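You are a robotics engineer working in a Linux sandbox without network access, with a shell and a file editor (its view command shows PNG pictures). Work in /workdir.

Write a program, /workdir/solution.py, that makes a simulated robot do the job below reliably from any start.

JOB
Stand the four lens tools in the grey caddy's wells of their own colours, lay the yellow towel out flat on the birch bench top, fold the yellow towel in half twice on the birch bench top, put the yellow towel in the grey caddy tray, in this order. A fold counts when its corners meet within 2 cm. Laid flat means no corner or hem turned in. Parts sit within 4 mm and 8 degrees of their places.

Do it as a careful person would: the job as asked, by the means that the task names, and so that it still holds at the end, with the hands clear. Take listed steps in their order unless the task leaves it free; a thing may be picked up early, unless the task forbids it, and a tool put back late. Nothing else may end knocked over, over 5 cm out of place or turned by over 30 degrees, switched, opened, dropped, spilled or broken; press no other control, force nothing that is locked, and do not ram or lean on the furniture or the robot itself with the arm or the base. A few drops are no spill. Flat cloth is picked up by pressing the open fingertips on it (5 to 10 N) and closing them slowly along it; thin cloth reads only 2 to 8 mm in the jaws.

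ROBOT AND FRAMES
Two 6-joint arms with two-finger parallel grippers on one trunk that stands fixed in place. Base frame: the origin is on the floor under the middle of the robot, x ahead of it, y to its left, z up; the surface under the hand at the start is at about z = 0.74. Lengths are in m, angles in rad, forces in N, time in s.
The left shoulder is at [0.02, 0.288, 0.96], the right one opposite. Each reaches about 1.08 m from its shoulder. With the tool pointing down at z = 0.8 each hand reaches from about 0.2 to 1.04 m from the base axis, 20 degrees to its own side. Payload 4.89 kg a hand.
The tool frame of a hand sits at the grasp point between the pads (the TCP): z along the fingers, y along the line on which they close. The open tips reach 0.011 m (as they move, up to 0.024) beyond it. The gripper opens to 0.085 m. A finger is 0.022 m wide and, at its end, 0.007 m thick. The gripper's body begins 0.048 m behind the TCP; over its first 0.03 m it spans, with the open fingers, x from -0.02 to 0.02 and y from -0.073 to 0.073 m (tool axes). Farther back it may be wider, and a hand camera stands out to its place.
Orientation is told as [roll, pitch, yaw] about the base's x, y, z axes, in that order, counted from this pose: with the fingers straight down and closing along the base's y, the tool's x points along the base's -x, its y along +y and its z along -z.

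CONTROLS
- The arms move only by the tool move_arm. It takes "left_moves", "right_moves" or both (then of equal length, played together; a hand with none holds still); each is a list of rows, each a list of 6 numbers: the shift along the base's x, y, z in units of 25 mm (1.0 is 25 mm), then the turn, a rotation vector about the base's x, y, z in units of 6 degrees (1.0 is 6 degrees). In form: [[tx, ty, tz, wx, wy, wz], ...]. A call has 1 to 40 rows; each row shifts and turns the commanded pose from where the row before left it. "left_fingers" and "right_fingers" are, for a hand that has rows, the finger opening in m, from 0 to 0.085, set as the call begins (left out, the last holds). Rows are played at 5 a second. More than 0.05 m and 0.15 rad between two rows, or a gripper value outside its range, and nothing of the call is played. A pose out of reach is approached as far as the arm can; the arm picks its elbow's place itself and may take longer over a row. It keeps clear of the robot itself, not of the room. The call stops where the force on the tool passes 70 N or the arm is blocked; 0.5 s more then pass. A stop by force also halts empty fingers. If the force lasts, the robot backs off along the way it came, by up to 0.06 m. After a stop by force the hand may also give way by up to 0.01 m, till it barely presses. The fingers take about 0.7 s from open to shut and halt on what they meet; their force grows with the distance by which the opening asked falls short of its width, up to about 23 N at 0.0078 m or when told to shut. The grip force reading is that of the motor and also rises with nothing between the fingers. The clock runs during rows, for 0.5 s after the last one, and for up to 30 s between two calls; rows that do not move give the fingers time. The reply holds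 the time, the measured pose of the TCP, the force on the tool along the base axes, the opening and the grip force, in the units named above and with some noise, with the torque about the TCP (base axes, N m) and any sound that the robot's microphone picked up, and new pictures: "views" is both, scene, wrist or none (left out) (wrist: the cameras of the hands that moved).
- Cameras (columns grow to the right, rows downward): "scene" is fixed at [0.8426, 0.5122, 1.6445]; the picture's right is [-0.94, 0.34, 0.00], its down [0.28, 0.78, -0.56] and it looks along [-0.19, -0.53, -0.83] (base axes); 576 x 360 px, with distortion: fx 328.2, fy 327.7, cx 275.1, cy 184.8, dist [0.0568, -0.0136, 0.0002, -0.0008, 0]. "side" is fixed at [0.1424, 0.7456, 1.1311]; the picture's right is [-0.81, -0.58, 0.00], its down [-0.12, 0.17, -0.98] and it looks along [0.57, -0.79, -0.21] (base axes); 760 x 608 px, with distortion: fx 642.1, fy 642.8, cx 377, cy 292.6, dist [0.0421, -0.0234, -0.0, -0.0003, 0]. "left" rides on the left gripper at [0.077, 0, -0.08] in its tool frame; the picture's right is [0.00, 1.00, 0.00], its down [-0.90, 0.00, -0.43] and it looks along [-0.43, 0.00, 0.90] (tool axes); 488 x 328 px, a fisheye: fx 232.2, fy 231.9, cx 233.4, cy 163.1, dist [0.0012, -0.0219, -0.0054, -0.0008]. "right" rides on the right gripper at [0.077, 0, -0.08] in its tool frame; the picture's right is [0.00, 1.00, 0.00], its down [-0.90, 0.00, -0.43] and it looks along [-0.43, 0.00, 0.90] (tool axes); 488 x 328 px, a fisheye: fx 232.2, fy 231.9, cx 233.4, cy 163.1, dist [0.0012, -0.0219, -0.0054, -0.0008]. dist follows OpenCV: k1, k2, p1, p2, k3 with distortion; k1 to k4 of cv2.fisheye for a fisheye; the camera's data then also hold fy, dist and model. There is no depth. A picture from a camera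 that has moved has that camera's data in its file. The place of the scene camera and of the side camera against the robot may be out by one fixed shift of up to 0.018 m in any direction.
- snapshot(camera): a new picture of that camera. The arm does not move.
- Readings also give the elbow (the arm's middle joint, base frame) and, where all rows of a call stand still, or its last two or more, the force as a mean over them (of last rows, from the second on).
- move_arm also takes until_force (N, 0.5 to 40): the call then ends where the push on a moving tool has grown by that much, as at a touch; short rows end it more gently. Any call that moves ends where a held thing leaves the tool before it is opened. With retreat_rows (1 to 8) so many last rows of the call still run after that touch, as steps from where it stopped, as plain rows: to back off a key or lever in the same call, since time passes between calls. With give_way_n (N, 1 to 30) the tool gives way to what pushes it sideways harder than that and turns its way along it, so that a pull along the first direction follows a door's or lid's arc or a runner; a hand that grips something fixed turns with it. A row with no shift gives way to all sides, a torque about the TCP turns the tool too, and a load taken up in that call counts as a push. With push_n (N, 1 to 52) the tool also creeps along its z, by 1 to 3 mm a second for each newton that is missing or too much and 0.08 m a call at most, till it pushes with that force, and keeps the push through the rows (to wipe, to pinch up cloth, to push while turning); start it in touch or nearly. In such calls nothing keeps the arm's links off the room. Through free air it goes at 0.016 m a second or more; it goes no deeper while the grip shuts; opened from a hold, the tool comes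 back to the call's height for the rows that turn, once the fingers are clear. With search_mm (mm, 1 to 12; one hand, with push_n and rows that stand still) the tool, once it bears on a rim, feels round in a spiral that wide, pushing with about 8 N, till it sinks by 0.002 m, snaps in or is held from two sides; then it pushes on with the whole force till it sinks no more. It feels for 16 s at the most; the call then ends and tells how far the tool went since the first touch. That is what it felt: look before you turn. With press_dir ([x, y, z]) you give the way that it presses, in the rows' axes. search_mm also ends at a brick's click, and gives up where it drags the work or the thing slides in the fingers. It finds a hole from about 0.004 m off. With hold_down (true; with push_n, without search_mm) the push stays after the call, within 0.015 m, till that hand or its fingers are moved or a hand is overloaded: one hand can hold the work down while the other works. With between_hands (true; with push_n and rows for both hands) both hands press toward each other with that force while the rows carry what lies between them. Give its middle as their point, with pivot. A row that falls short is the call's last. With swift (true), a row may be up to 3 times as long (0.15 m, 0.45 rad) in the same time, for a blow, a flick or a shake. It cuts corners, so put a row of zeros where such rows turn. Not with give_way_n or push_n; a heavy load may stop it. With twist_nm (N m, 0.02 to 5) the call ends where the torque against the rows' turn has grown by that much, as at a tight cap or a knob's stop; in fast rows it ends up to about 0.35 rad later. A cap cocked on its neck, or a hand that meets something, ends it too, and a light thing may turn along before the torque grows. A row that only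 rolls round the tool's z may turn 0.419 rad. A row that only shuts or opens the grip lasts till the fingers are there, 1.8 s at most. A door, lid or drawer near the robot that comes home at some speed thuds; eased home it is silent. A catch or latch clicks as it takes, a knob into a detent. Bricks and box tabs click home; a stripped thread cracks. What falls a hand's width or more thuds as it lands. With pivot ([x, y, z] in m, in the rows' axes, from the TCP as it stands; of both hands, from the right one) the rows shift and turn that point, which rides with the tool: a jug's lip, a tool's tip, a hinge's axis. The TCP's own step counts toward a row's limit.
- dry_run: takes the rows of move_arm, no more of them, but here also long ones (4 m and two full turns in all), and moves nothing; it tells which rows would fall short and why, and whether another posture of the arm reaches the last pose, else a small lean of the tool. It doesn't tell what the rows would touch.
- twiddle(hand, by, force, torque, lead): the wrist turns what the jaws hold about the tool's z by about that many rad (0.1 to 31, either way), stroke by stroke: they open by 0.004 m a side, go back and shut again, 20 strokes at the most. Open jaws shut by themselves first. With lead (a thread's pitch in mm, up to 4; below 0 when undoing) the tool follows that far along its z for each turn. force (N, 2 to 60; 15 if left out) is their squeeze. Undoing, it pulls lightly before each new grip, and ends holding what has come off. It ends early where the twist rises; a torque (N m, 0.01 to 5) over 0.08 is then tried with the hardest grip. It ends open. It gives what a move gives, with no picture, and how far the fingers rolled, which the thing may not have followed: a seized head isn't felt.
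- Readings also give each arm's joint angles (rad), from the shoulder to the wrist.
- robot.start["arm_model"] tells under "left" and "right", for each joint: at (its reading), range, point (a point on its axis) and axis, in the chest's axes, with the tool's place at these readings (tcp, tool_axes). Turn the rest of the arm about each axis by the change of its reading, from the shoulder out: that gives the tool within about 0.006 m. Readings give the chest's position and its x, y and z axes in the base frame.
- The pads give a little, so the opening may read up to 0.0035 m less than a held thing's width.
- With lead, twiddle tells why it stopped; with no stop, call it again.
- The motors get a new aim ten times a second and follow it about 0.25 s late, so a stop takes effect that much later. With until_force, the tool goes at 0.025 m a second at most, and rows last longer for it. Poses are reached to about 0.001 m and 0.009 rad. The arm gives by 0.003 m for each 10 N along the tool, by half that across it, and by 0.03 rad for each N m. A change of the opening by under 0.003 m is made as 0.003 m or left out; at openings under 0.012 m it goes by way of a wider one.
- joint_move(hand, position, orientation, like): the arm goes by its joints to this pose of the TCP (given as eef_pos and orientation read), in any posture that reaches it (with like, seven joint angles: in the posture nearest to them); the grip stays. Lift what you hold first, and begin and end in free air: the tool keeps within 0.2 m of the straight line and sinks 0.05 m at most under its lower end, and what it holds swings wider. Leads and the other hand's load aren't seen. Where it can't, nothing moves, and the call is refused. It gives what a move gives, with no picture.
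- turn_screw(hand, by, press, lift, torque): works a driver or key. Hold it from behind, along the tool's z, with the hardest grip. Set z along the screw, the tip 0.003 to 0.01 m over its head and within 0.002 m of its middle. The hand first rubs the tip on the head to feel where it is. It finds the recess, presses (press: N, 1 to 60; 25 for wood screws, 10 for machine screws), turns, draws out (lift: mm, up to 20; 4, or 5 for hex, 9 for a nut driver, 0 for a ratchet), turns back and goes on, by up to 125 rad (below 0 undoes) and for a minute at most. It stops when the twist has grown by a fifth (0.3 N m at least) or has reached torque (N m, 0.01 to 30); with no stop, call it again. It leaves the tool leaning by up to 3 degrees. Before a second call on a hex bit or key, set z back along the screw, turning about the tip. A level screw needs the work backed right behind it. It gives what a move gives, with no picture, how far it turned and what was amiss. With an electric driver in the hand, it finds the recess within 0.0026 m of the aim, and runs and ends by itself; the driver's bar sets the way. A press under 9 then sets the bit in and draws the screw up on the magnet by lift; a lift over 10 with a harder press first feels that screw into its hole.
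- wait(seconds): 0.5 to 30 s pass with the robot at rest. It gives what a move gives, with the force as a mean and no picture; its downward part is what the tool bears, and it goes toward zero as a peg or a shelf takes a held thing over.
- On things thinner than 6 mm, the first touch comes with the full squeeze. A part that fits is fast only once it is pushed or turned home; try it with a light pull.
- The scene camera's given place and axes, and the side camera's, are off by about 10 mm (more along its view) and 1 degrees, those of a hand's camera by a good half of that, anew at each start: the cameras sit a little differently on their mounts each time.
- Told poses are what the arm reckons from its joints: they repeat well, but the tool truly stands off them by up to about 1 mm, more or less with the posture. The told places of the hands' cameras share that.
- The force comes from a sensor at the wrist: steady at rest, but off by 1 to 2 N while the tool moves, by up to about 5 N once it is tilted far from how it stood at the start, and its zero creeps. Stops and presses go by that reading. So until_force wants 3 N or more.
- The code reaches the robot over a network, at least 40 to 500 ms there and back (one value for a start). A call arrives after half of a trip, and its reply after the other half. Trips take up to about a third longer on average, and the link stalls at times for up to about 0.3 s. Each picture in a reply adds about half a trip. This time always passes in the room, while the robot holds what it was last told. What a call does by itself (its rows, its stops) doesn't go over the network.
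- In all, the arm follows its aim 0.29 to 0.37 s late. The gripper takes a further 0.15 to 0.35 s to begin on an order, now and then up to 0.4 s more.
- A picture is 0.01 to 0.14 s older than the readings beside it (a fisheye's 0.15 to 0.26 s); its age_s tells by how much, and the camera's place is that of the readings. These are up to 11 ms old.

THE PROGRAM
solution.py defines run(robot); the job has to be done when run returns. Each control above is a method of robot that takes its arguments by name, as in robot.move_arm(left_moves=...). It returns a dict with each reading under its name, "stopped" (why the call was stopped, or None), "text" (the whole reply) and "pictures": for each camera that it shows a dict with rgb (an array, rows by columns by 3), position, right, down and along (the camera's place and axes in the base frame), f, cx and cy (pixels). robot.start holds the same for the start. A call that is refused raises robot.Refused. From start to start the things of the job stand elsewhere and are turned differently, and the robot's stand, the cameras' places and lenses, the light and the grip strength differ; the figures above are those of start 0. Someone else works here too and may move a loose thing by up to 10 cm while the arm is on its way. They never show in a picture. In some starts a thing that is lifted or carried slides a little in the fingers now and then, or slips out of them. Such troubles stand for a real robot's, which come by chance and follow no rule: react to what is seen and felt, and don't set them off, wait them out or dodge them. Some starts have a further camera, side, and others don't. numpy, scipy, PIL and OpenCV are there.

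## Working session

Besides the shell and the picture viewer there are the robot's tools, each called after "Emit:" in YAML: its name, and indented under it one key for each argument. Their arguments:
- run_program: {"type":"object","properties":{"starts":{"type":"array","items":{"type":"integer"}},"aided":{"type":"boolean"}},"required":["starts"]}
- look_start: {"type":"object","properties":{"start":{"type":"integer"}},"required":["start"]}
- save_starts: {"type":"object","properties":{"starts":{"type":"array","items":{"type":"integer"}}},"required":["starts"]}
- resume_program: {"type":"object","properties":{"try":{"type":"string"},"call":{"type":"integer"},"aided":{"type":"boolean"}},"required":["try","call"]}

Start 0 reads:
t: 0.0
left_eef_pos: [0.5448, 0.1318, 1.0103]
left_orientation: [0.0, 0.0, 0.0]
left_ft_force: [0.0, 0.0, 0.0]
left_moment: [0.0, 0.0, 0.0]
left_gripper_width: 0.0851
left_gripper_force: 0.0
left_joint angles: [0.297, 0.182, 0.0, 1.717, 1.899, 1.571, 0.297]
left_elbow: [0.131, 0.3909, 1.3779]
right_eef_pos: [0.642, -0.3547, 0.9829]
right_orientation: [0.0, 0.0, 0.0]
right_ft_force: [0.0, 0.0, 0.0]
right_moment: [0.0, 0.0, 0.0]
right_gripper_width: 0.0851
right_gripper_force: 0.2
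right_joint angles: [-0.119, 0.253, 0.0, 1.7, 1.953, 1.571, -0.119]
right_elbow: [0.167, -0.426, 1.3708]
chest position: [-0.0001, 0.0001, 0.96]
chest axes: [[1.0, 0.0, 0.0], [0.0, 1.0, 0.0], [0.0, 0.0, 1.0]]
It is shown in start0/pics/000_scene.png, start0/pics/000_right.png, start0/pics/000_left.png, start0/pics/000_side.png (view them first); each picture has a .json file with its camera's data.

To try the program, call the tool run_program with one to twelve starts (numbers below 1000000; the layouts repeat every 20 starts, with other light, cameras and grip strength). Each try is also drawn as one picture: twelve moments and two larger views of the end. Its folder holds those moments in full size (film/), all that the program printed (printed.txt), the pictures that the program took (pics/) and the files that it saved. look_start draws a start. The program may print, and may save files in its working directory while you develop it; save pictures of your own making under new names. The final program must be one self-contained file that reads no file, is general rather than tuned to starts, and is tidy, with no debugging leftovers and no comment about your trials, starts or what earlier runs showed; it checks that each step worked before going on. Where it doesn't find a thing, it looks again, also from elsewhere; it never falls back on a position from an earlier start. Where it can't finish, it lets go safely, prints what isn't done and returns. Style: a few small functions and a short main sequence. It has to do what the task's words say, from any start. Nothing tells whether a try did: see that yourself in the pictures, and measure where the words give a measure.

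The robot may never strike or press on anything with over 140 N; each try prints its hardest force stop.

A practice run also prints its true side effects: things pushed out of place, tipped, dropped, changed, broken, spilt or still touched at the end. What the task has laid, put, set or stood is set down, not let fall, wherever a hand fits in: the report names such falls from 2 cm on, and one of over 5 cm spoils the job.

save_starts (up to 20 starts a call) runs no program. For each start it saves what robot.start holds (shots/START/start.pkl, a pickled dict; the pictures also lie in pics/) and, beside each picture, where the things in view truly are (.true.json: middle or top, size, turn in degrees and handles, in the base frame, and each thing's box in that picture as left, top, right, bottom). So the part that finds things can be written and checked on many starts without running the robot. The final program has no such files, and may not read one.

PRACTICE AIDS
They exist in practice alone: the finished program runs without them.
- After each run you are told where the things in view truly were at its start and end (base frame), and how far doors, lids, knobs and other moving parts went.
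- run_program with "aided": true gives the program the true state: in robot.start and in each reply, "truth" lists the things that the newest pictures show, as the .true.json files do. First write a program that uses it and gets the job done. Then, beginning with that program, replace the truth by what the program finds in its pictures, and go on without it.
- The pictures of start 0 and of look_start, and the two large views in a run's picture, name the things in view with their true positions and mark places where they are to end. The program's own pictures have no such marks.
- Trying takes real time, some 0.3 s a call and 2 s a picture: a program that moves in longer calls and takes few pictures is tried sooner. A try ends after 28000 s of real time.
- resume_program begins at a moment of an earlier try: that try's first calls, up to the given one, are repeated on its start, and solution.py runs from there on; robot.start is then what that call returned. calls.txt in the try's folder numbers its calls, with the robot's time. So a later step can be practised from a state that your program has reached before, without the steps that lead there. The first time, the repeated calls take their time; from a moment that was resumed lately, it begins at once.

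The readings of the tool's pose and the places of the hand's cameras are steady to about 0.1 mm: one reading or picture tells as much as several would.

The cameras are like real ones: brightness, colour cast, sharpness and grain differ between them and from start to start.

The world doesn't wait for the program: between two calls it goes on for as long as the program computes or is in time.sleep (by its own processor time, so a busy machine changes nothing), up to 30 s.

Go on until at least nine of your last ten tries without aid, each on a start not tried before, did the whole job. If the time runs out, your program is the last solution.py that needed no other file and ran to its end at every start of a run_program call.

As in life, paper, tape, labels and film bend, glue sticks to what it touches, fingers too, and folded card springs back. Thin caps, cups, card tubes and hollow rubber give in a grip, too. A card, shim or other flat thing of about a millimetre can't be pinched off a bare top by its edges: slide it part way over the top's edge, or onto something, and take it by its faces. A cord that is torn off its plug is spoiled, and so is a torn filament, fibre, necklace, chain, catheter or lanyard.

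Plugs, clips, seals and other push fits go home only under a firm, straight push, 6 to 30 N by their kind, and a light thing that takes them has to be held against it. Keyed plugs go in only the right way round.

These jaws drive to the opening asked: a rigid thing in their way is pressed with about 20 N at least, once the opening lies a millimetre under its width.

```bash
cd /workdir; ls -laR . | head -50; cat start0/pics/*.json; nproc; free -g; python3 -c "import cv2, scipy, numpy, sys; print(cv2.__version__, scipy.__version__, numpy.__version__, sys.version)"; pip list 2>/dev/null
```

```text
.:
total 16
drwxr-xr-x  4 agent agent 4096 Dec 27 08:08 .
drwxr-xr-x 22 root  root  4096 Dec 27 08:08 ..
drwxr-xr-x  2 agent agent 4096 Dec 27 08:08 pics
drwxr-xr-x  3 agent agent 4096 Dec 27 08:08 start0

./pics:
total 8
drwxr-xr-x 2 agent agent 4096 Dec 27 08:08 .
drwxr-xr-x 4 agent agent 4096 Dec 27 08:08 ..

./start0:
total 12
drwxr-xr-x 3 agent agent 4096 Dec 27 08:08 .
drwxr-xr-x 4 agent agent 4096 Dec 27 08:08 ..
drwxr-xr-x 2 agent agent 4096 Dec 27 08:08 pics

./start0/pics:
total 1284
drwxr-xr-x 2 agent agent   4096 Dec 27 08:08 .
drwxr-xr-x 3 agent agent   4096 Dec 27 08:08 ..
-rw-r--r-- 1 agent agent    271 Jan  1  1970 000_left.json
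-rw-r--r-- 1 agent agent 245551 Jan  1  1970 000_left.png
-rw-r--r-- 1 agent agent    275 Jan  1  1970 000_right.json
-rw-r--r-- 1 agent agent 198695 Jan  1  1970 000_right.png
-rw-r--r-- 1 agent agent    275 Jan  1  1970 000_scene.json
-rw-r--r-- 1 agent agent 302830 Jan  1  1970 000_scene.png
-rw-r--r-- 1 agent agent    275 Jan  1  1970 000_side.json
-rw-r--r-- 1 agent agent 537906 Jan  1  1970 000_side.png
{"position": [0.4689, 0.1331, 1.0886], "right": [0.0003, 1.0, -0.001], "down": [0.9028, 0.0001, 0.4301], "along": [0.4301, -0.001, -0.9028], "f": 232.2, "cx": 233.4, "cy": 163.1, "fy": 231.9, "dist": [0.0012, -0.0219, -0.0054, -0.0008], "model": "fisheye", "age_s": 0.24}{"position": [0.5643, -0.3549, 1.0626], "right": [0.001, 1.0, -0.0008], "down": [0.9032, -0.0005, 0.4292], "along": [0.4292, -0.0011, -0.9032], "f": 232.2, "cx": 233.4, "cy": 163.1, "fy": 231.9, "dist": [0.0012, -0.0219, -0.0054, -0.0008], "model": "fisheye", "age_s": 0.201}{"position": [0.8426, 0.5122, 1.6445], "right": [-0.939, 0.3438, 0.0], "down": [0.2849, 0.778, -0.5599], "along": [-0.1925, -0.5258, -0.8285], "f": 328.2, "cx": 275.1, "cy": 184.8, "fy": 327.7, "dist": [0.0568, -0.0136, 0.0002, -0.0008, 0], "model": "radial", "age_s": 0.089}{"position": [0.1424, 0.7456, 1.1311], "right": [-0.8121, -0.5835, 0.0], "down": [-0.1244, 0.1732, -0.977], "along": [0.5701, -0.7934, -0.2132], "f": 642.1, "cx": 377.0, "cy": 292.6, "fy": 642.8, "dist": [0.0421, -0.0234, -0.0, -0.0003, 0], "model": "radial", "age_s": 0.105}2
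               total        used        free      shared  buff/cache   available
Mem:               3           0           3           0           0           3
Swap:              0           0           0
4.12.0 1.16.1 2.3.5 3.13.15 (main, Aug  5 2026, 12:25:43) [GCC 15.3.0]
```

View /workdir/start0/pics/000_scene.png

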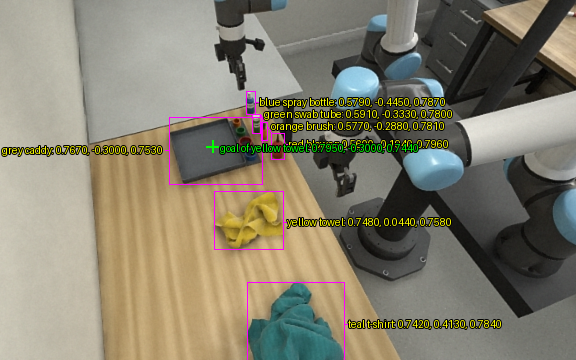

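View /workdir/start0/pics/000_right.png

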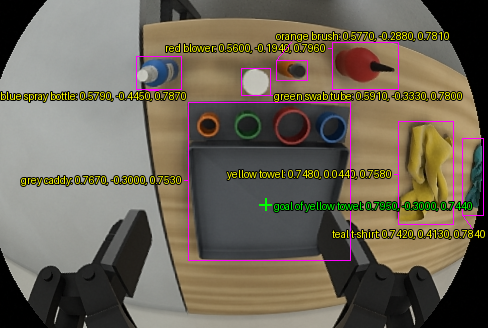

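View /workdir/start0/pics/000_left.png

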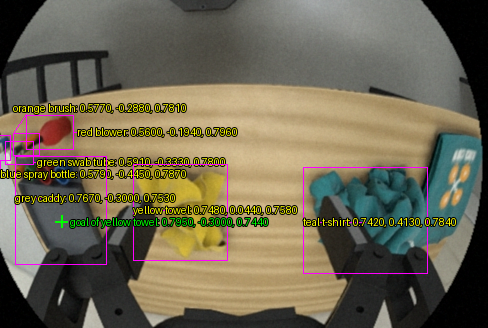

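View /workdir/start0/pics/000_side.png

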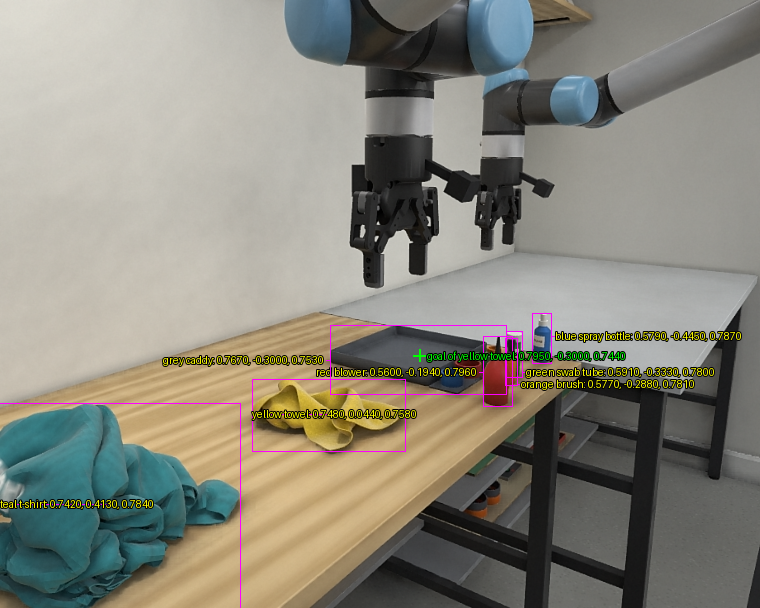

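Emit:
save_starts:
  starts: [0,1,2,3,4,5,6,7,8,9,10,11,12,13,14,15,16,17,18,19]

```text
shots/0: start.pkl, pics/000_scene.true.json, pics/000_right.true.json, pics/000_left.true.json, pics/000_side.true.json
shots/1: start.pkl, pics/000_scene.true.json, pics/000_right.true.json, pics/000_left.true.json, pics/000_side.true.json
shots/2: start.pkl, pics/000_scene.true.json, pics/000_right.true.json, pics/000_left.true.json, pics/000_side.true.json
shots/3: start.pkl, pics/000_scene.true.json, pics/000_right.true.json, pics/000_left.true.json, pics/000_side.true.json
shots/4: start.pkl, pics/000_scene.true.json, pics/000_right.true.json, pics/000_left.true.json, pics/000_side.true.json
shots/5: start.pkl, pics/000_scene.true.json, pics/000_right.true.json, pics/000_left.true.json, pics/000_side.true.json
shots/6: start.pkl, pics/000_scene.true.json, pics/000_right.true.json, pics/000_left.true.json, pics/000_side.true.json
shots/7: start.pkl, pics/000_scene.true.json, pics/000_right.true.json, pics/000_left.true.json, pics/000_side.true.json
shots/8: start.pkl, pics/000_scene.true.json, pics/000_right.true.json, pics/000_left.true.json, pics/000_side.true.json
shots/9: start.pkl, pics/000_scene.true.json, pics/000_right.true.json, pics/000_left.true.json, pics/000_side.true.json
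shots/10: start.pkl, pics/000_scene.true.json, pics/000_right.true.json, pics/000_left.true.json, pics/000_side.true.json
shots/11: start.pkl, pics/000_scene.true.json, pics/000_right.true.json, pics/000_left.true.json, pics/000_side.true.json
shots/12: start.pkl, pics/000_scene.true.json, pics/000_right.true.json, pics/000_left.true.json, pics/000_side.true.json
shots/13: start.pkl, pics/000_scene.true.json, pics/000_right.true.json, pics/000_left.true.json, pics/000_side.true.json
shots/14: start.pkl, pics/000_scene.true.json, pics/000_right.true.json, pics/000_left.true.json, pics/000_side.true.json
shots/15: start.pkl, pics/000_scene.true.json, pics/000_right.true.json, pics/000_left.true.json, pics/000_side.true.json
shots/16: start.pkl, pics/000_scene.true.json, pics/000_right.true.json, pics/000_left.true.json, pics/000_side.true.json
shots/17: start.pkl, pics/000_scene.true.json, pics/000_right.true.json, pics/000_left.true.json, pics/000_side.true.json
shots/18: start.pkl, pics/000_scene.true.json, pics/000_right.true.json, pics/000_left.true.json, pics/000_side.true.json
shots/19: start.pkl, pics/000_scene.true.json, pics/000_right.true.json, pics/000_left.true.json, pics/000_side.true.json
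```

```bash
cd /workdir; ls shots/0/pics; cat shots/0/pics/000_scene.true.json; echo; python3 -c "
import pickle
s=pickle.load(open('shots/0/start.pkl','rb'))
for k,v in s.items():
    if k=='pictures':
        for c,p in v.items(): print(c,{a:(b if a!='rgb' else b.shape) for a,b in p.items()})
    else: print(k,v)
"
```

```text
000_left.json
000_left.png
000_left.true.json
000_right.json
000_right.png
000_right.true.json
000_scene.json
000_scene.png
000_scene.true.json
000_side.json
000_side.png
000_side.true.json
{"time_s": 0.0, "things": [{"name": "blue spray bottle", "centre": [0.579, -0.445, 0.787], "size": [0.032, 0.032, 0.095], "yaw": 146.0, "tilt": 0, "foot_top_z": [0.74, 0.835], "box": [246, 91, 255, 114]}, {"name": "red blower", "centre": [0.56, -0.194, 0.796], "size": [0.046, 0.046, 0.112], "yaw": 10.0, "tilt": 0, "foot_top_z": [0.74, 0.852], "box": [271, 133, 284, 159]}, {"name": "green swab tube", "centre": [0.591, -0.333, 0.78], "size": [0.027, 0.027, 0.08], "yaw": -180.0, "tilt": 0, "foot_top_z": [0.74, 0.82], "box": [252, 114, 260, 133]}, {"name": "orange brush", "centre": [0.577, -0.288, 0.781], "size": [0.02, 0.02, 0.082], "yaw": -118.0, "tilt": 0, "foot_top_z": [0.74, 0.822], "box": [261, 122, 267, 140]}, {"name": "yellow towel", "centre": [0.748, 0.044, 0.758], "corners": [[0.66, 0.116, 0.747], [0.645, -0.047, 0.75], [0.851, 0.005, 0.751], [0.814, 0.11, 0.771]], "top_z": 0.805, "own_corners": [[0.78, 0.047, 0.741], [0.851, 0.005, 0.751], [0.65, 0.012, 0.741], [0.66, 0.116, 0.747]], "lies_open": 0.25, "box": [214, 191, 283, 249]}, {"name": "birch bench top", "top": [0.852, 0.2, 0.74], "size": [1.34, 0.665], "yaw": -90.0}, {"name": "grey caddy tray", "top": [0.795, -0.3, 0.744], "size": [0.226, 0.216], "yaw": -90.0}, {"name": "grey caddy", "centre": [0.767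, -0.3, 0.753], "size": [0.236, 0.283, 0.026], "yaw": -90.0, "tilt": 0, "foot_top_z": [0.74, 0.766], "box": [169, 117, 262, 184]}, {"name": "teal t-shirt", "centre": [0.742, 0.413, 0.784], "corners": [[0.652, 0.484, 0.743], [0.677, 0.265, 0.747], [0.826, 0.312, 0.742], [0.805, 0.488, 0.801]], "top_z": 0.884, "own_corners": [[0.648, 0.405, 0.743], [0.752, 0.431, 0.742], [0.661, 0.284, 0.752], [0.673, 0.472, 0.741]], "lies_open": 0.12, "neck": [0.852, 0.381, 0.745], "box": [247, 282, 344, 371]}]}
stopped None
text t: 0.0
left_eef_pos: [0.5448, 0.1318, 1.0103]
left_orientation: [0.0, 0.0, 0.0]
left_ft_force: [0.0, 0.0, 0.0]
left_moment: [0.0, 0.0, 0.0]
left_gripper_width: 0.0851
left_gripper_force: 0.0
left_joint angles: [0.297, 0.182, 0.0, 1.717, 1.899, 1.571, 0.297]
left_elbow: [0.131, 0.3909, 1.3779]
right_eef_pos: [0.642, -0.3547, 0.9829]
right_orientation: [0.0, 0.0, 0.0]
right_ft_force: [0.0, 0.0, 0.0]
right_moment: [0.0, 0.0, 0.0]
right_gripper_width: 0.0851
right_gripper_force: 0.2
right_joint angles: [-0.119, 0.253, 0.0, 1.7, 1.953, 1.571, -0.119]
right_elbow: [0.167, -0.426, 1.3708]
chest position: [-0.0001, 0.0001, 0.96]
chest axes: [[1.0, 0.0, 0.0], [0.0, 1.0, 0.0], [0.0, 0.0, 1.0]]
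t 0.0
left_eef_pos [0.5448, 0.1318, 1.0103]
left_orientation [0.0, 0.0, 0.0]
left_ft_force [0.0, 0.0, 0.0]
left_moment [0.0, 0.0, 0.0]
left_gripper_width 0.0851
left_gripper_force 0.0
left_joint angles [0.297, 0.182, 0.0, 1.717, 1.899, 1.571, 0.297]
left_elbow [0.131, 0.3909, 1.3779]
right_eef_pos [0.642, -0.3547, 0.9829]
right_orientation [0.0, 0.0, 0.0]
right_ft_force [0.0, 0.0, 0.0]
right_moment [0.0, 0.0, 0.0]
right_gripper_width 0.0851
right_gripper_force 0.2
right_joint angles [-0.119, 0.253, 0.0, 1.7, 1.953, 1.571, -0.119]
right_elbow [0.167, -0.426, 1.3708]
chest position [-0.0001, 0.0001, 0.96]
chest axes [[1.0, 0.0, 0.0], [0.0, 1.0, 0.0], [0.0, 0.0, 1.0]]
scene {'position': array([0.8426, 0.5122, 1.6445]), 'right': array([-0.939 ,  0.3438,  0.    ]), 'down': array([ 0.2849,  0.778 , -0.5599]), 'along': array([-0.1925, -0.5258, -0.8285]), 'f': 328.2, 'cx': 275.1, 'cy': 184.8, 'fy': 327.7, 'dist': array([ 0.0568, -0.0136,  0.0002, -0.0008,  0.    ]), 'model': 'radial', 'age_s': 0.089, 'rgb': (360, 576, 3)}
right {'position': array([ 0.5643, -0.3549,  1.0626]), 'right': array([ 1.e-03,  1.e+00, -8.e-04]), 'down': array([ 9.032e-01, -5.000e-04,  4.292e-01]), 'along': array([ 0.4292, -0.0011, -0.9032]), 'f': 232.2, 'cx': 233.4, 'cy': 163.1, 'fy': 231.9, 'dist': array([ 0.0012, -0.0219, -0.0054, -0.0008]), 'model': 'fisheye', 'age_s': 0.201, 'rgb': (328, 488, 3)}
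left {'position': array([0.4689, 0.1331, 1.0886]), 'right': array([ 3.e-04,  1.e+00, -1.e-03]), 'down': array([9.028e-01, 1.000e-04, 4.301e-01]), 'along': array([ 0.4301, -0.001 , -0.9028]), 'f': 232.2, 'cx': 233.4, 'cy': 163.1, 'fy': 231.9, 'dist': array([ 0.0012, -0.0219, -0.0054, -0.0008]), 'model': 'fisheye', 'age_s': 0.24, 'rgb': (328, 488, 3)}
side {'position': array([0.1424, 0.7456, 1.1311]), 'right': array([-0.8121, -0.5835,  0.    ]), 'down': array([-0.1244,  0.1732, -0.977 ]), 'along': array([ 0.5701, -0.7934, -0.2132]), 'f': 642.1, 'cx': 377.0, 'cy': 292.6, 'fy': 642.8, 'dist': array([ 0.0421, -0.0234, -0.    , -0.0003,  0.    ]), 'model': 'radial', 'age_s': 0.105, 'rgb': (608, 760, 3)}
arm_model {'left': {'at': [0.29653, 0.18099, 0.0, 1.71653, 1.89822, 1.57115, 0.29688], 'range': [[-2.96706, 2.96706], [-1.65806, 1.95477], [0.0, 0.0], [0.03491, 2.86234], [-1.15192, 4.76475], [-2.96706, 2.96706], [-3.05433, 3.05433]], 'point': [[0.06, 0.42, 0.0], [0.0197, 0.288, 0.0], [0.0197, 0.288, 0.0], [0.1312, 0.3909, 0.4181], [0.4862, 0.2825, 0.2922], [0.4491, 0.161, 0.2922], [0.5448, 0.1318, 0.1923]], 'axis': [[0.0, 0.0, -1.0], [0.2922, 0.9564, 0.0], [0.0, 0.0, 0.0], [0.2922, 0.9564, 0.0], [-0.2922, -0.9564, 0.0], [0.9564, -0.2922, 0.0006], [-0.0006, -0.0001, 1.0]], 'slides': [False, False, False, False, False, False, False], 'tcp': [0.5449, 0.1318, 0.0502], 'tool_axes': [[-1.0, -0.0004, -0.0006], [-0.0004, 1.0, 0.0001], [0.0006, 0.0001, -1.0]]}, 'right': {'at': [-0.11903, 0.2536, 0.0, 1.70013, 1.95355, 1.5708, -0.11903], 'range': [[-2.96706, 2.96706], [-1.65806, 1.95477], [0.0, 0.0], [0.03491, 2.86234], [-1.15192, 4.76475], [-2.96706, 2.96706], [-3.05433, 3.05433]], 'point': [[0.06, -0.42, 0.0], [0.0764, -0.283, 0.0], [0.0764, -0.283, 0.0], [0.1667, -0.4257, 0.4114], [0.5277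, -0.4689, 0.2649], [0.5428, -0.3428, 0.2649], [0.6421, -0.3546, 0.1649]], 'axis': [[0.0, 0.0, 1.0], [0.1187, 0.9929, 0.0], [0.0, 0.0, 0.0], [0.1187, 0.9929, 0.0], [-0.1187, -0.9929, 0.0], [-0.9929, 0.1187, 0.0002], [-0.0002, 0.0001, -1.0]], 'slides': [False, False, False, False, False, False, False], 'tcp': [0.6421, -0.3546, 0.0229], 'tool_axes': [[-1.0, 0.0, 0.0002], [0.0, 1.0, 0.0001], [-0.0002, 0.0001, -1.0]]}}
```

```bash
cd /workdir; cat > tab.py <<'E'
import json,glob,pickle,numpy as np
for s in range(20):
    T={}
    for f in sorted(glob.glob(f'shots/{s}/pics/*.true.json')):
        for t in json.load(open(f))['things']: T[t['name']]=t
    st=pickle.load(open(f'shots/{s}/start.pkl','rb'))
    print('==',s,st['left_eef_pos'],st['left_orientation'],st['right_eef_pos'],st['right_orientation'],st['chest position'],list(st['pictures']), st['pictures']['scene']['position'])
    for n,t in T.items():
        print('   ',n,t.get('centre',t.get('top')),t.get('size'),t.get('yaw'),t.get('tilt'),t.get('top_z'),t.get('lies_open'))
E
python3 tab.py
python3 - <<'E'
from PIL import Image
import numpy as np,pickle
for cam in ['scene','left','right','side']:
    ims=[pickle.load(open(f'/workdir/shots/{s}/start.pkl','rb'))['pictures'][cam]['rgb'] for s in range(20)]
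    print(cam,set(i.shape for i in ims))
    ims=[np.array(Image.fromarray(i).resize((488,328))) for i in ims]
    Image.fromarray(np.vstack([np.hstack(ims[r*4:r*4+4]) for r in range(5)])).save(f'/tmp/m_{cam}.png')
E
```

```text
== 0 [0.5448, 0.1318, 1.0103] [0.0, 0.0, 0.0] [0.642, -0.3547, 0.9829] [0.0, 0.0, 0.0] [-0.0001, 0.0001, 0.96] ['scene', 'right', 'left', 'side'] [0.8426 0.5122 1.6445]
    blue spray bottle [0.579, -0.445, 0.787] [0.032, 0.032, 0.095] 146.0 0 None None
    red blower [0.56, -0.194, 0.796] [0.046, 0.046, 0.112] 10.0 0 None None
    green swab tube [0.591, -0.333, 0.78] [0.027, 0.027, 0.08] -180.0 0 None None
    orange brush [0.577, -0.288, 0.781] [0.02, 0.02, 0.082] -118.0 0 None None
    yellow towel [0.748, 0.044, 0.758] None None None 0.805 0.25
    birch bench top [0.852, 0.2, 0.74] [1.34, 0.665] -90.0 None None None
    grey caddy tray [0.795, -0.3, 0.744] [0.226, 0.216] -90.0 None None None
    grey caddy [0.767, -0.3, 0.753] [0.236, 0.283, 0.026] -90.0 0 None None
    teal t-shirt [0.742, 0.413, 0.784] None None None 0.884 0.12
== 1 [0.6067, 0.1644, 1.0295] [0.0, 0.0, 0.0] [0.5527, -0.3077, 1.0418] [0.0, 0.0, 0.0] [-0.0002, 0.0, 0.96] ['scene', 'right', 'left', 'side'] [1.0567 0.4087 1.6763]
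    blue spray bottle [0.624, -0.303, 0.787] [0.032, 0.032, 0.095] -115.0 0 None None
    red blower [0.62, -0.122, 0.796] [0.046, 0.046, 0.112] -154.0 0 None None
    green swab tube [0.622, -0.372, 0.78] [0.027, 0.027, 0.08] -126.0 0 None None
    orange brush [0.64, -0.255, 0.781] [0.02, 0.02, 0.082] -79.0 0 None None
    yellow towel [0.816, 0.103, 0.758] None None None 0.798 0.26
    birch bench top [0.902, 0.25, 0.74] [1.34, 0.665] -90.0 None None None
    grey caddy tray [0.845, -0.25, 0.744] [0.226, 0.216] -90.0 None None None
    grey caddy [0.817, -0.25, 0.753] [0.236, 0.283, 0.026] -90.0 0 None None
    teal t-shirt [0.792, 0.463, 0.784] None None None 0.884 0.12
== 2 [0.5419, 0.1458, 1.0297] [-0.001, -0.004, 0.002] [0.6361, -0.3177, 1.0717] [0.0, 0.0, 0.0] [-0.0002, 0.0, 0.96] ['scene', 'right', 'left', 'side'] [0.9461 0.8424 1.8381]
    blue spray bottle [0.581, -0.374, 0.787] [0.032, 0.032, 0.095] 29.0 0 None None
    red blower [0.516, -0.244, 0.796] [0.046, 0.046, 0.112] 41.0 0 None None
    green swab tube [0.515, -0.105, 0.78] [0.027, 0.027, 0.08] -79.0 0 None None
    orange brush [0.496, -0.151, 0.781] [0.02, 0.02, 0.082] -84.0 0 None None
    yellow towel [0.654, 0.147, 0.758] None None None 0.803 0.28
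    birch bench top [0.802, 0.3, 0.74] [1.34, 0.665] -90.0 None None None
    grey caddy tray [0.745, -0.2, 0.744] [0.226, 0.216] -90.0 None None None
    grey caddy [0.717, -0.2, 0.753] [0.236, 0.283, 0.026] -90.0 0 None None
== 3 [0.5989, 0.221, 1.001] [0.0, 0.0, 0.0] [0.7021, -0.3288, 0.9786] [0.0, 0.0, 0.0] [-0.0001, 0.0001, 0.96] ['scene', 'right', 'left', 'side'] [0.9487 0.6769 1.557 ]
    blue spray bottle [0.567, -0.194, 0.787] [0.032, 0.032, 0.095] -32.0 0 None None
    red blower [0.585, -0.023, 0.796] [0.046, 0.046, 0.112] 179.0 0 None None
    green swab tube [0.59, -0.264, 0.78] [0.027, 0.027, 0.08] 180.0 0 None None
    orange brush [0.575, -0.099, 0.781] [0.02, 0.02, 0.082] -94.0 0 None None
    yellow towel [0.667, 0.254, 0.759] None None None 0.812 0.24
    birch bench top [0.852, 0.35, 0.74] [1.34, 0.665] -90.0 None None None
    grey caddy tray [0.795, -0.15, 0.744] [0.226, 0.216] -90.0 None None None
    grey caddy [0.767, -0.15, 0.753] [0.236, 0.283, 0.026] -90.0 0 None None
    teal t-shirt [0.741, 0.563, 0.784] None None None 0.884 0.12
== 4 [0.5312, 0.1787, 1.002] [-0.002, -0.001, 0.002] [0.5073, -0.3404, 1.0323] [0.002, 0.0, 0.0] [0.0001, 0.0001, 0.9601] ['scene', 'right', 'left', 'side'] [ 0.7147 -0.5561  1.6851]
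    blue spray bottle [0.556, -0.333, 0.787] [0.032, 0.032, 0.095] -176.0 0 None None
    red blower [0.569, -0.17, 0.796] [0.046, 0.046, 0.112] -176.0 0 None None
    green swab tube [0.551, -0.411, 0.78] [0.027, 0.027, 0.08] -61.0 0 None None
    orange brush [0.593, -0.272, 0.781] [0.02, 0.02, 0.082] -114.0 0 None None
    yellow towel [0.723, 0.033, 0.758] None None None 0.807 0.28
    birch bench top [0.852, 0.2, 0.74] [1.34, 0.665] -90.0 None None None
    grey caddy tray [0.795, -0.3, 0.744] [0.226, 0.216] -90.0 None None None
    teal t-shirt [0.742, 0.413, 0.784] None None None 0.884 0.12
    grey caddy [0.767, -0.3, 0.753] [0.236, 0.283, 0.026] -90.0 0 None None
== 5 [0.6445, 0.0562, 1.003] [0.0, 0.0, 0.0] [0.5237, -0.3723, 0.9808] [-0.001, 0.0, 0.0] [-0.0001, 0.0001, 0.9599] ['scene', 'right', 'left', 'side'] [ 0.7341 -0.7055  1.5897]
    blue spray bottle [0.498, -0.359, 0.787] [0.032, 0.032, 0.095] -147.0 0 None None
    red blower [0.517, -0.24, 0.796] [0.046, 0.046, 0.112] -113.0 0 None None
    green swab tube [0.528, -0.421, 0.78] [0.027, 0.027, 0.08] -19.0 0 None None
    orange brush [0.544, -0.307, 0.781] [0.02, 0.02, 0.082] -71.0 0 None None
    yellow towel [0.67, 0.032, 0.76] None None None 0.804 0.28
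    birch bench top [0.802, 0.15, 0.74] [1.34, 0.665] -90.0 None None None
    grey caddy tray [0.745, -0.35, 0.744] [0.226, 0.216] -90.0 None None None
    grey caddy [0.717, -0.35, 0.753] [0.236, 0.283, 0.026] -90.0 0 None None
    teal t-shirt [0.692, 0.363, 0.784] None None None 0.884 0.12
== 6 [0.5372, 0.1616, 1.0617] [0.0, -0.002, 0.0] [0.4796, -0.3627, 1.0373] [0.0, 0.0, 0.0] [0.0001, 0.0002, 0.9601] ['scene', 'right', 'left', 'side'] [1.0067 0.5068 1.585 ]
    blue spray bottle [0.492, -0.368, 0.787] [0.032, 0.032, 0.095] 42.0 0 None None
    red blower [0.525, -0.203, 0.796] [0.046, 0.046, 0.112] 33.0 0 None None
    green swab tube [0.49, -0.42, 0.78] [0.027, 0.027, 0.08] 91.0 0 None None
    orange brush [0.54, -0.318, 0.781] [0.02, 0.02, 0.082] -95.0 0 None None
    yellow towel [0.718, 0.05, 0.76] None None None 0.804 0.27
    birch bench top [0.802, 0.2, 0.74] [1.34, 0.665] -90.0 None None None
    grey caddy tray [0.745, -0.3, 0.744] [0.226, 0.216] -90.0 None None None
    grey caddy [0.717, -0.3, 0.753] [0.236, 0.283, 0.026] -90.0 0 None None
    teal t-shirt [0.692, 0.413, 0.784] None None None 0.884 0.12
== 7 [0.545, 0.1312, 1.0342] [0.0, 0.0, 0.002] [0.5394, -0.4169, 0.9917] [0.002, 0.002, 0.002] [-0.0003, 0.0, 0.96] ['scene', 'right', 'left', 'side'] [ 0.7318 -0.8575  1.4286]
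    blue spray bottle [0.64, -0.453, 0.787] [0.032, 0.032, 0.095] -164.0 0 None None
    red blower [0.596, -0.245, 0.796] [0.046, 0.046, 0.112] -165.0 0 None None
    green swab tube [0.58, -0.427, 0.78] [0.027, 0.027, 0.08] 161.0 0 None None
    orange brush [0.636, -0.33, 0.781] [0.02, 0.02, 0.082] -130.0 0 None None
    yellow towel [0.738, 0.058, 0.758] None None None 0.804 0.28
    birch bench top [0.902, 0.15, 0.74] [1.34, 0.665] -90.0 None None None
    grey caddy tray [0.845, -0.35, 0.744] [0.226, 0.216] -90.0 None None None
    grey caddy [0.817, -0.35, 0.753] [0.236, 0.283, 0.026] -90.0 0 None None
    teal t-shirt [0.792, 0.363, 0.784] None None None 0.884 0.12
== 8 [0.7087, 0.3025, 1.0264] [0.0, 0.0, 0.0] [0.6535, -0.286, 1.0306] [0.0, 0.0, 0.0] [-0.0, 0.0, 0.96] ['scene', 'right', 'left', 'side'] [ 0.9621 -0.5898  1.446 ]
    blue spray bottle [0.616, -0.183, 0.787] [0.032, 0.032, 0.095] 16.0 0 None None
    red blower [0.58, 0.147, 0.796] [0.046, 0.046, 0.112] 15.0 0 None None
    green swab tube [0.636, -0.287, 0.78] [0.027, 0.027, 0.08] -158.0 0 None None
    orange brush [0.598, -0.082, 0.781] [0.02, 0.02, 0.082] -56.0 0 None None
    yellow towel [0.769, 0.212, 0.759] None None None 0.802 0.26
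    birch bench top [0.902, 0.35, 0.74] [1.34, 0.665] -90.0 None None None
    grey caddy tray [0.845, -0.15, 0.744] [0.226, 0.216] -90.0 None None None
    grey caddy [0.817, -0.15, 0.753] [0.236, 0.283, 0.026] -90.0 0 None None
    teal t-shirt [0.792, 0.563, 0.784] None None None 0.884 0.12
== 9 [0.5331, 0.1731, 1.0722] [-0.001, -0.002, 0.0] [0.6483, -0.3422, 1.0498] [0.0, 0.0, 0.0] [-0.0, -0.0002, 0.9599] ['scene', 'right', 'left', 'side'] [ 0.8845 -0.6894  1.4389]
    blue spray bottle [0.629, -0.163, 0.787] [0.032, 0.032, 0.095] 62.0 0 None None
    red blower [0.636, -0.044, 0.796] [0.046, 0.046, 0.112] 4.0 0 None None
    green swab tube [0.669, -0.275, 0.78] [0.027, 0.027, 0.08] -94.0 0 None None
    orange brush [0.646, -0.096, 0.781] [0.02, 0.02, 0.082] -94.0 0 None None
    yellow towel [0.849, 0.174, 0.756] None None None 0.801 0.28
    birch bench top [0.952, 0.3, 0.74] [1.34, 0.665] -90.0 None None None
    grey caddy tray [0.895, -0.2, 0.744] [0.226, 0.216] -90.0 None None None
    grey caddy [0.867, -0.2, 0.753] [0.236, 0.283, 0.026] -90.0 0 None None
== 10 [0.6913, 0.2634, 1.0379] [0.0, 0.0, 0.0] [0.5869, -0.2258, 0.9974] [0.0, 0.0, 0.0] [-0.0, -0.0002, 0.96] ['scene', 'right', 'left', 'side'] [0.2036 0.7952 1.4376]
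    blue spray bottle [0.482, -0.062, 0.787] [0.032, 0.032, 0.095] -42.0 0 None None
    red blower [0.511, -0.243, 0.796] [0.046, 0.046, 0.112] -138.0 0 None None
    green swab tube [0.58, -0.303, 0.78] [0.027, 0.027, 0.08] 119.0 0 None None
    orange brush [0.521, -0.114, 0.781] [0.02, 0.02, 0.082] -93.0 0 None None
    yellow towel [0.641, 0.177, 0.757] None None None 0.796 0.29
    birch bench top [0.803, 0.35, 0.74] [1.34, 0.665] -90.0 None None None
    grey caddy tray [0.745, -0.15, 0.744] [0.226, 0.216] -90.0 None None None
    grey caddy [0.717, -0.15, 0.753] [0.236, 0.283, 0.026] -90.0 0 None None
    teal t-shirt [0.692, 0.563, 0.784] None None None 0.884 0.12
== 11 [0.5271, 0.1912, 1.0543] [0.004, 0.002, -0.002] [0.5342, -0.2678, 0.9766] [0.0, 0.0, 0.0] [0.0003, 0.0, 0.9598] ['scene', 'right', 'left', 'side'] [0.7423 0.8443 1.373 ]
    blue spray bottle [0.567, -0.275, 0.787] [0.032, 0.032, 0.095] -147.0 0 None None
    red blower [0.552, -0.123, 0.796] [0.046, 0.046, 0.112] -146.0 0 None None
    green swab tube [0.559, -0.367, 0.78] [0.027, 0.027, 0.08] 118.0 0 None None
    orange brush [0.576, -0.215, 0.781] [0.02, 0.02, 0.082] -69.0 0 None None
    yellow towel [0.66, 0.114, 0.758] None None None 0.795 0.25
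    birch bench top [0.852, 0.25, 0.74] [1.34, 0.665] -90.0 None None None
    grey caddy tray [0.795, -0.25, 0.744] [0.226, 0.216] -90.0 None None None
    grey caddy [0.767, -0.25, 0.753] [0.236, 0.283, 0.026] -90.0 0 None None
    teal t-shirt [0.742, 0.463, 0.784] None None None 0.884 0.12
== 12 [0.6253, 0.2265, 1.0082] [0.0, 0.0, 0.0] [0.6725, -0.271, 1.0734] [0.0, 0.0, 0.0] [0.0, 0.0, 0.96] ['scene', 'right', 'left', 'side'] [0.8436 0.8321 1.3924]
    blue spray bottle [0.636, -0.338, 0.787] [0.032, 0.032, 0.095] -2.0 0 None None
    red blower [0.602, -0.072, 0.796] [0.046, 0.046, 0.112] -89.0 0 None None
    green swab tube [0.633, -0.249, 0.78] [0.027, 0.027, 0.08] -162.0 0 None None
    orange brush [0.624, -0.15, 0.781] [0.02, 0.02, 0.082] -59.0 0 None None
    yellow towel [0.742, 0.198, 0.759] None None None 0.806 0.24
    birch bench top [0.902, 0.3, 0.74] [1.34, 0.665] -90.0 None None None
    grey caddy tray [0.845, -0.2, 0.744] [0.226, 0.216] -90.0 None None None
    grey caddy [0.817, -0.2, 0.753] [0.236, 0.283, 0.026] -90.0 0 None None
    teal t-shirt [0.791, 0.513, 0.784] None None None 0.884 0.12
== 13 [0.6468, 0.1904, 1.0572] [0.0, 0.0, 0.0] [0.6454, -0.2264, 1.0592] [0.0, 0.0, 0.0] [-0.0, 0.0, 0.9599] ['scene', 'right', 'left', 'side'] [1.0431 0.444  1.6305]
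    blue spray bottle [0.558, -0.304, 0.787] [0.032, 0.032, 0.095] 125.0 0 None None
    red blower [0.545, 0.035, 0.796] [0.046, 0.046, 0.112] 28.0 0 None None
    green swab tube [0.626, -0.359, 0.78] [0.027, 0.027, 0.08] -171.0 0 None None
    orange brush [0.547, -0.11, 0.781] [0.02, 0.02, 0.082] -106.0 0 None None
    yellow towel [0.677, 0.148, 0.76] None None None 0.801 0.27
    birch bench top [0.853, 0.3, 0.74] [1.34, 0.665] -90.0 None None None
    grey caddy tray [0.795, -0.2, 0.744] [0.226, 0.216] -90.0 None None None
    grey caddy [0.767, -0.2, 0.753] [0.236, 0.283, 0.026] -90.0 0 None None
    teal t-shirt [0.742, 0.513, 0.784] None None None 0.884 0.12
== 14 [0.5536, 0.0868, 1.0434] [0.0, 0.0, 0.0] [0.6356, -0.3327, 1.0134] [-0.002, 0.0, -0.002] [-0.0, -0.0001, 0.9599] ['scene', 'right', 'left', 'side'] [0.9385 0.5306 1.6346]
    blue spray bottle [0.629, -0.335, 0.787] [0.032, 0.032, 0.095] 26.0 0 None None
    red blower [0.588, -0.146, 0.796] [0.046, 0.046, 0.112] -107.0 0 None None
    green swab tube [0.638, -0.419, 0.78] [0.027, 0.027, 0.08] -53.0 0 None None
    orange brush [0.618, -0.242, 0.781] [0.02, 0.02, 0.082] -84.0 0 None None
    yellow towel [0.813, -0.007, 0.758] None None None 0.803 0.31
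    birch bench top [0.902, 0.2, 0.74] [1.34, 0.665] -90.0 None None None
    grey caddy tray [0.845, -0.3, 0.744] [0.226, 0.216] -90.0 None None None
    grey caddy [0.817, -0.3, 0.753] [0.236, 0.283, 0.026] -90.0 0 None None
== 15 [0.5681, 0.2368, 1.0006] [0.0, 0.0, 0.002] [0.5213, -0.2059, 1.0379] [0.0, 0.0, 0.0] [0.0001, -0.0001, 0.9601] ['scene', 'right', 'left', 'side'] [0.9912 0.6298 1.5944]
    blue spray bottle [0.539, 0.073, 0.787] [0.032, 0.032, 0.095] 121.0 0 None None
    red blower [0.566, -0.055, 0.796] [0.046, 0.046, 0.112] -99.0 0 None None
    green swab tube [0.547, -0.256, 0.78] [0.027, 0.027, 0.08] -64.0 0 None None
    orange brush [0.588, -0.157, 0.781] [0.02, 0.02, 0.082] -117.0 0 None None
    yellow towel [0.761, 0.135, 0.757] None None None 0.799 0.29
    birch bench top [0.852, 0.35, 0.74] [1.34, 0.665] -90.0 None None None
    grey caddy tray [0.795, -0.15, 0.744] [0.226, 0.216] -90.0 None None None
    grey caddy [0.767, -0.15, 0.753] [0.236, 0.283, 0.026] -90.0 0 None None
    teal t-shirt [0.742, 0.563, 0.784] None None None 0.884 0.12
== 16 [0.596, 0.1358, 1.0174] [0.0, 0.0, 0.0] [0.5956, -0.3314, 0.9756] [0.0, 0.0, 0.0] [0.0001, 0.0, 0.9601] ['scene', 'right', 'left', 'side'] [ 0.9325 -0.6235  1.5645]
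    blue spray bottle [0.528, -0.285, 0.787] [0.032, 0.032, 0.095] 103.0 0 None None
    red blower [0.563, -0.186, 0.796] [0.046, 0.046, 0.112] -171.0 0 None None
    green swab tube [0.556, -0.423, 0.78] [0.027, 0.027, 0.08] -49.0 0 None None
    orange brush [0.574, -0.278, 0.781] [0.02, 0.02, 0.082] -81.0 0 None None
    yellow towel [0.747, 0.037, 0.758] None None None 0.8 0.32
    birch bench top [0.852, 0.2, 0.74] [1.34, 0.665] -90.0 None None None
    grey caddy tray [0.795, -0.3, 0.744] [0.226, 0.216] -90.0 None None None
    grey caddy [0.767, -0.3, 0.753] [0.236, 0.283, 0.026] -90.0 0 None None
    teal t-shirt [0.742, 0.413, 0.784] None None None 0.884 0.12
== 17 [0.5353, 0.1668, 1.0239] [0.0, 0.0, 0.0] [0.727, -0.2629, 0.9782] [0.0, 0.0, 0.0] [0.0001, 0.0, 0.9599] ['scene', 'right', 'left', 'side'] [1.1186 0.9626 1.7348]
    blue spray bottle [0.62, -0.241, 0.787] [0.032, 0.032, 0.095] -90.0 0 None None
    red blower [0.626, -0.1, 0.796] [0.046, 0.046, 0.112] -94.0 0 None None
    green swab tube [0.611, -0.304, 0.78] [0.027, 0.027, 0.08] 60.0 0 None None
    orange brush [0.639, -0.165, 0.781] [0.02, 0.02, 0.082] -110.0 0 None None
    yellow towel [0.707, 0.178, 0.757] None None None 0.806 0.31
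    birch bench top [0.903, 0.3, 0.74] [1.34, 0.665] -90.0 None None None
    grey caddy tray [0.845, -0.2, 0.744] [0.226, 0.216] -90.0 None None None
    grey caddy [0.817, -0.2, 0.753] [0.236, 0.283, 0.026] -90.0 0 None None
== 18 [0.5269, 0.1903, 1.0765] [0.0, 0.0, 0.0] [0.5572, -0.3206, 1.0237] [-0.003, 0.0, 0.0] [-0.0, 0.0001, 0.9601] ['scene', 'right', 'left', 'side'] [0.9443 0.5704 1.5536]
    blue spray bottle [0.447, -0.237, 0.787] [0.032, 0.032, 0.095] 105.0 0 None None
    red blower [0.459, -0.072, 0.796] [0.046, 0.046, 0.112] 54.0 0 None None
    green swab tube [0.541, -0.351, 0.78] [0.027, 0.027, 0.08] -100.0 0 None None
    orange brush [0.473, -0.162, 0.781] [0.02, 0.02, 0.082] -114.0 0 None None
    yellow towel [0.582, 0.198, 0.756] None None None 0.802 0.32
    birch bench top [0.753, 0.3, 0.74] [1.34, 0.665] -90.0 None None None
    grey caddy tray [0.695, -0.2, 0.744] [0.226, 0.216] -90.0 None None None
    grey caddy [0.667, -0.2, 0.753] [0.236, 0.283, 0.026] -90.0 0 None None
== 19 [0.6362, 0.337, 1.0629] [-0.002, 0.002, 0.002] [0.571, -0.2509, 1.0199] [0.0, -0.002, 0.0] [0.0001, -0.0001, 0.9601] ['scene', 'right', 'left', 'side'] [0.9451 1.1085 1.65  ]
    blue spray bottle [0.574, -0.162, 0.787] [0.032, 0.032, 0.095] -99.0 0 None None
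    red blower [0.561, -0.027, 0.796] [0.046, 0.046, 0.112] -90.0 0 None None
    green swab tube [0.59, -0.261, 0.78] [0.027, 0.027, 0.08] -160.0 0 None None
    orange brush [0.593, -0.111, 0.781] [0.02, 0.02, 0.082] -78.0 0 None None
    yellow towel [0.72, 0.178, 0.76] None None None 0.801 0.27
    birch bench top [0.852, 0.35, 0.74] [1.34, 0.665] -90.0 None None None
    grey caddy tray [0.795, -0.15, 0.744] [0.226, 0.216] -90.0 None None None
    grey caddy [0.767, -0.15, 0.753] [0.236, 0.283, 0.026] -90.0 0 None None
    teal t-shirt [0.742, 0.563, 0.784] None None None 0.884 0.12
scene {(360, 576, 3)}
left {(328, 488, 3)}
right {(328, 488, 3)}
side {(608, 760, 3)}
```

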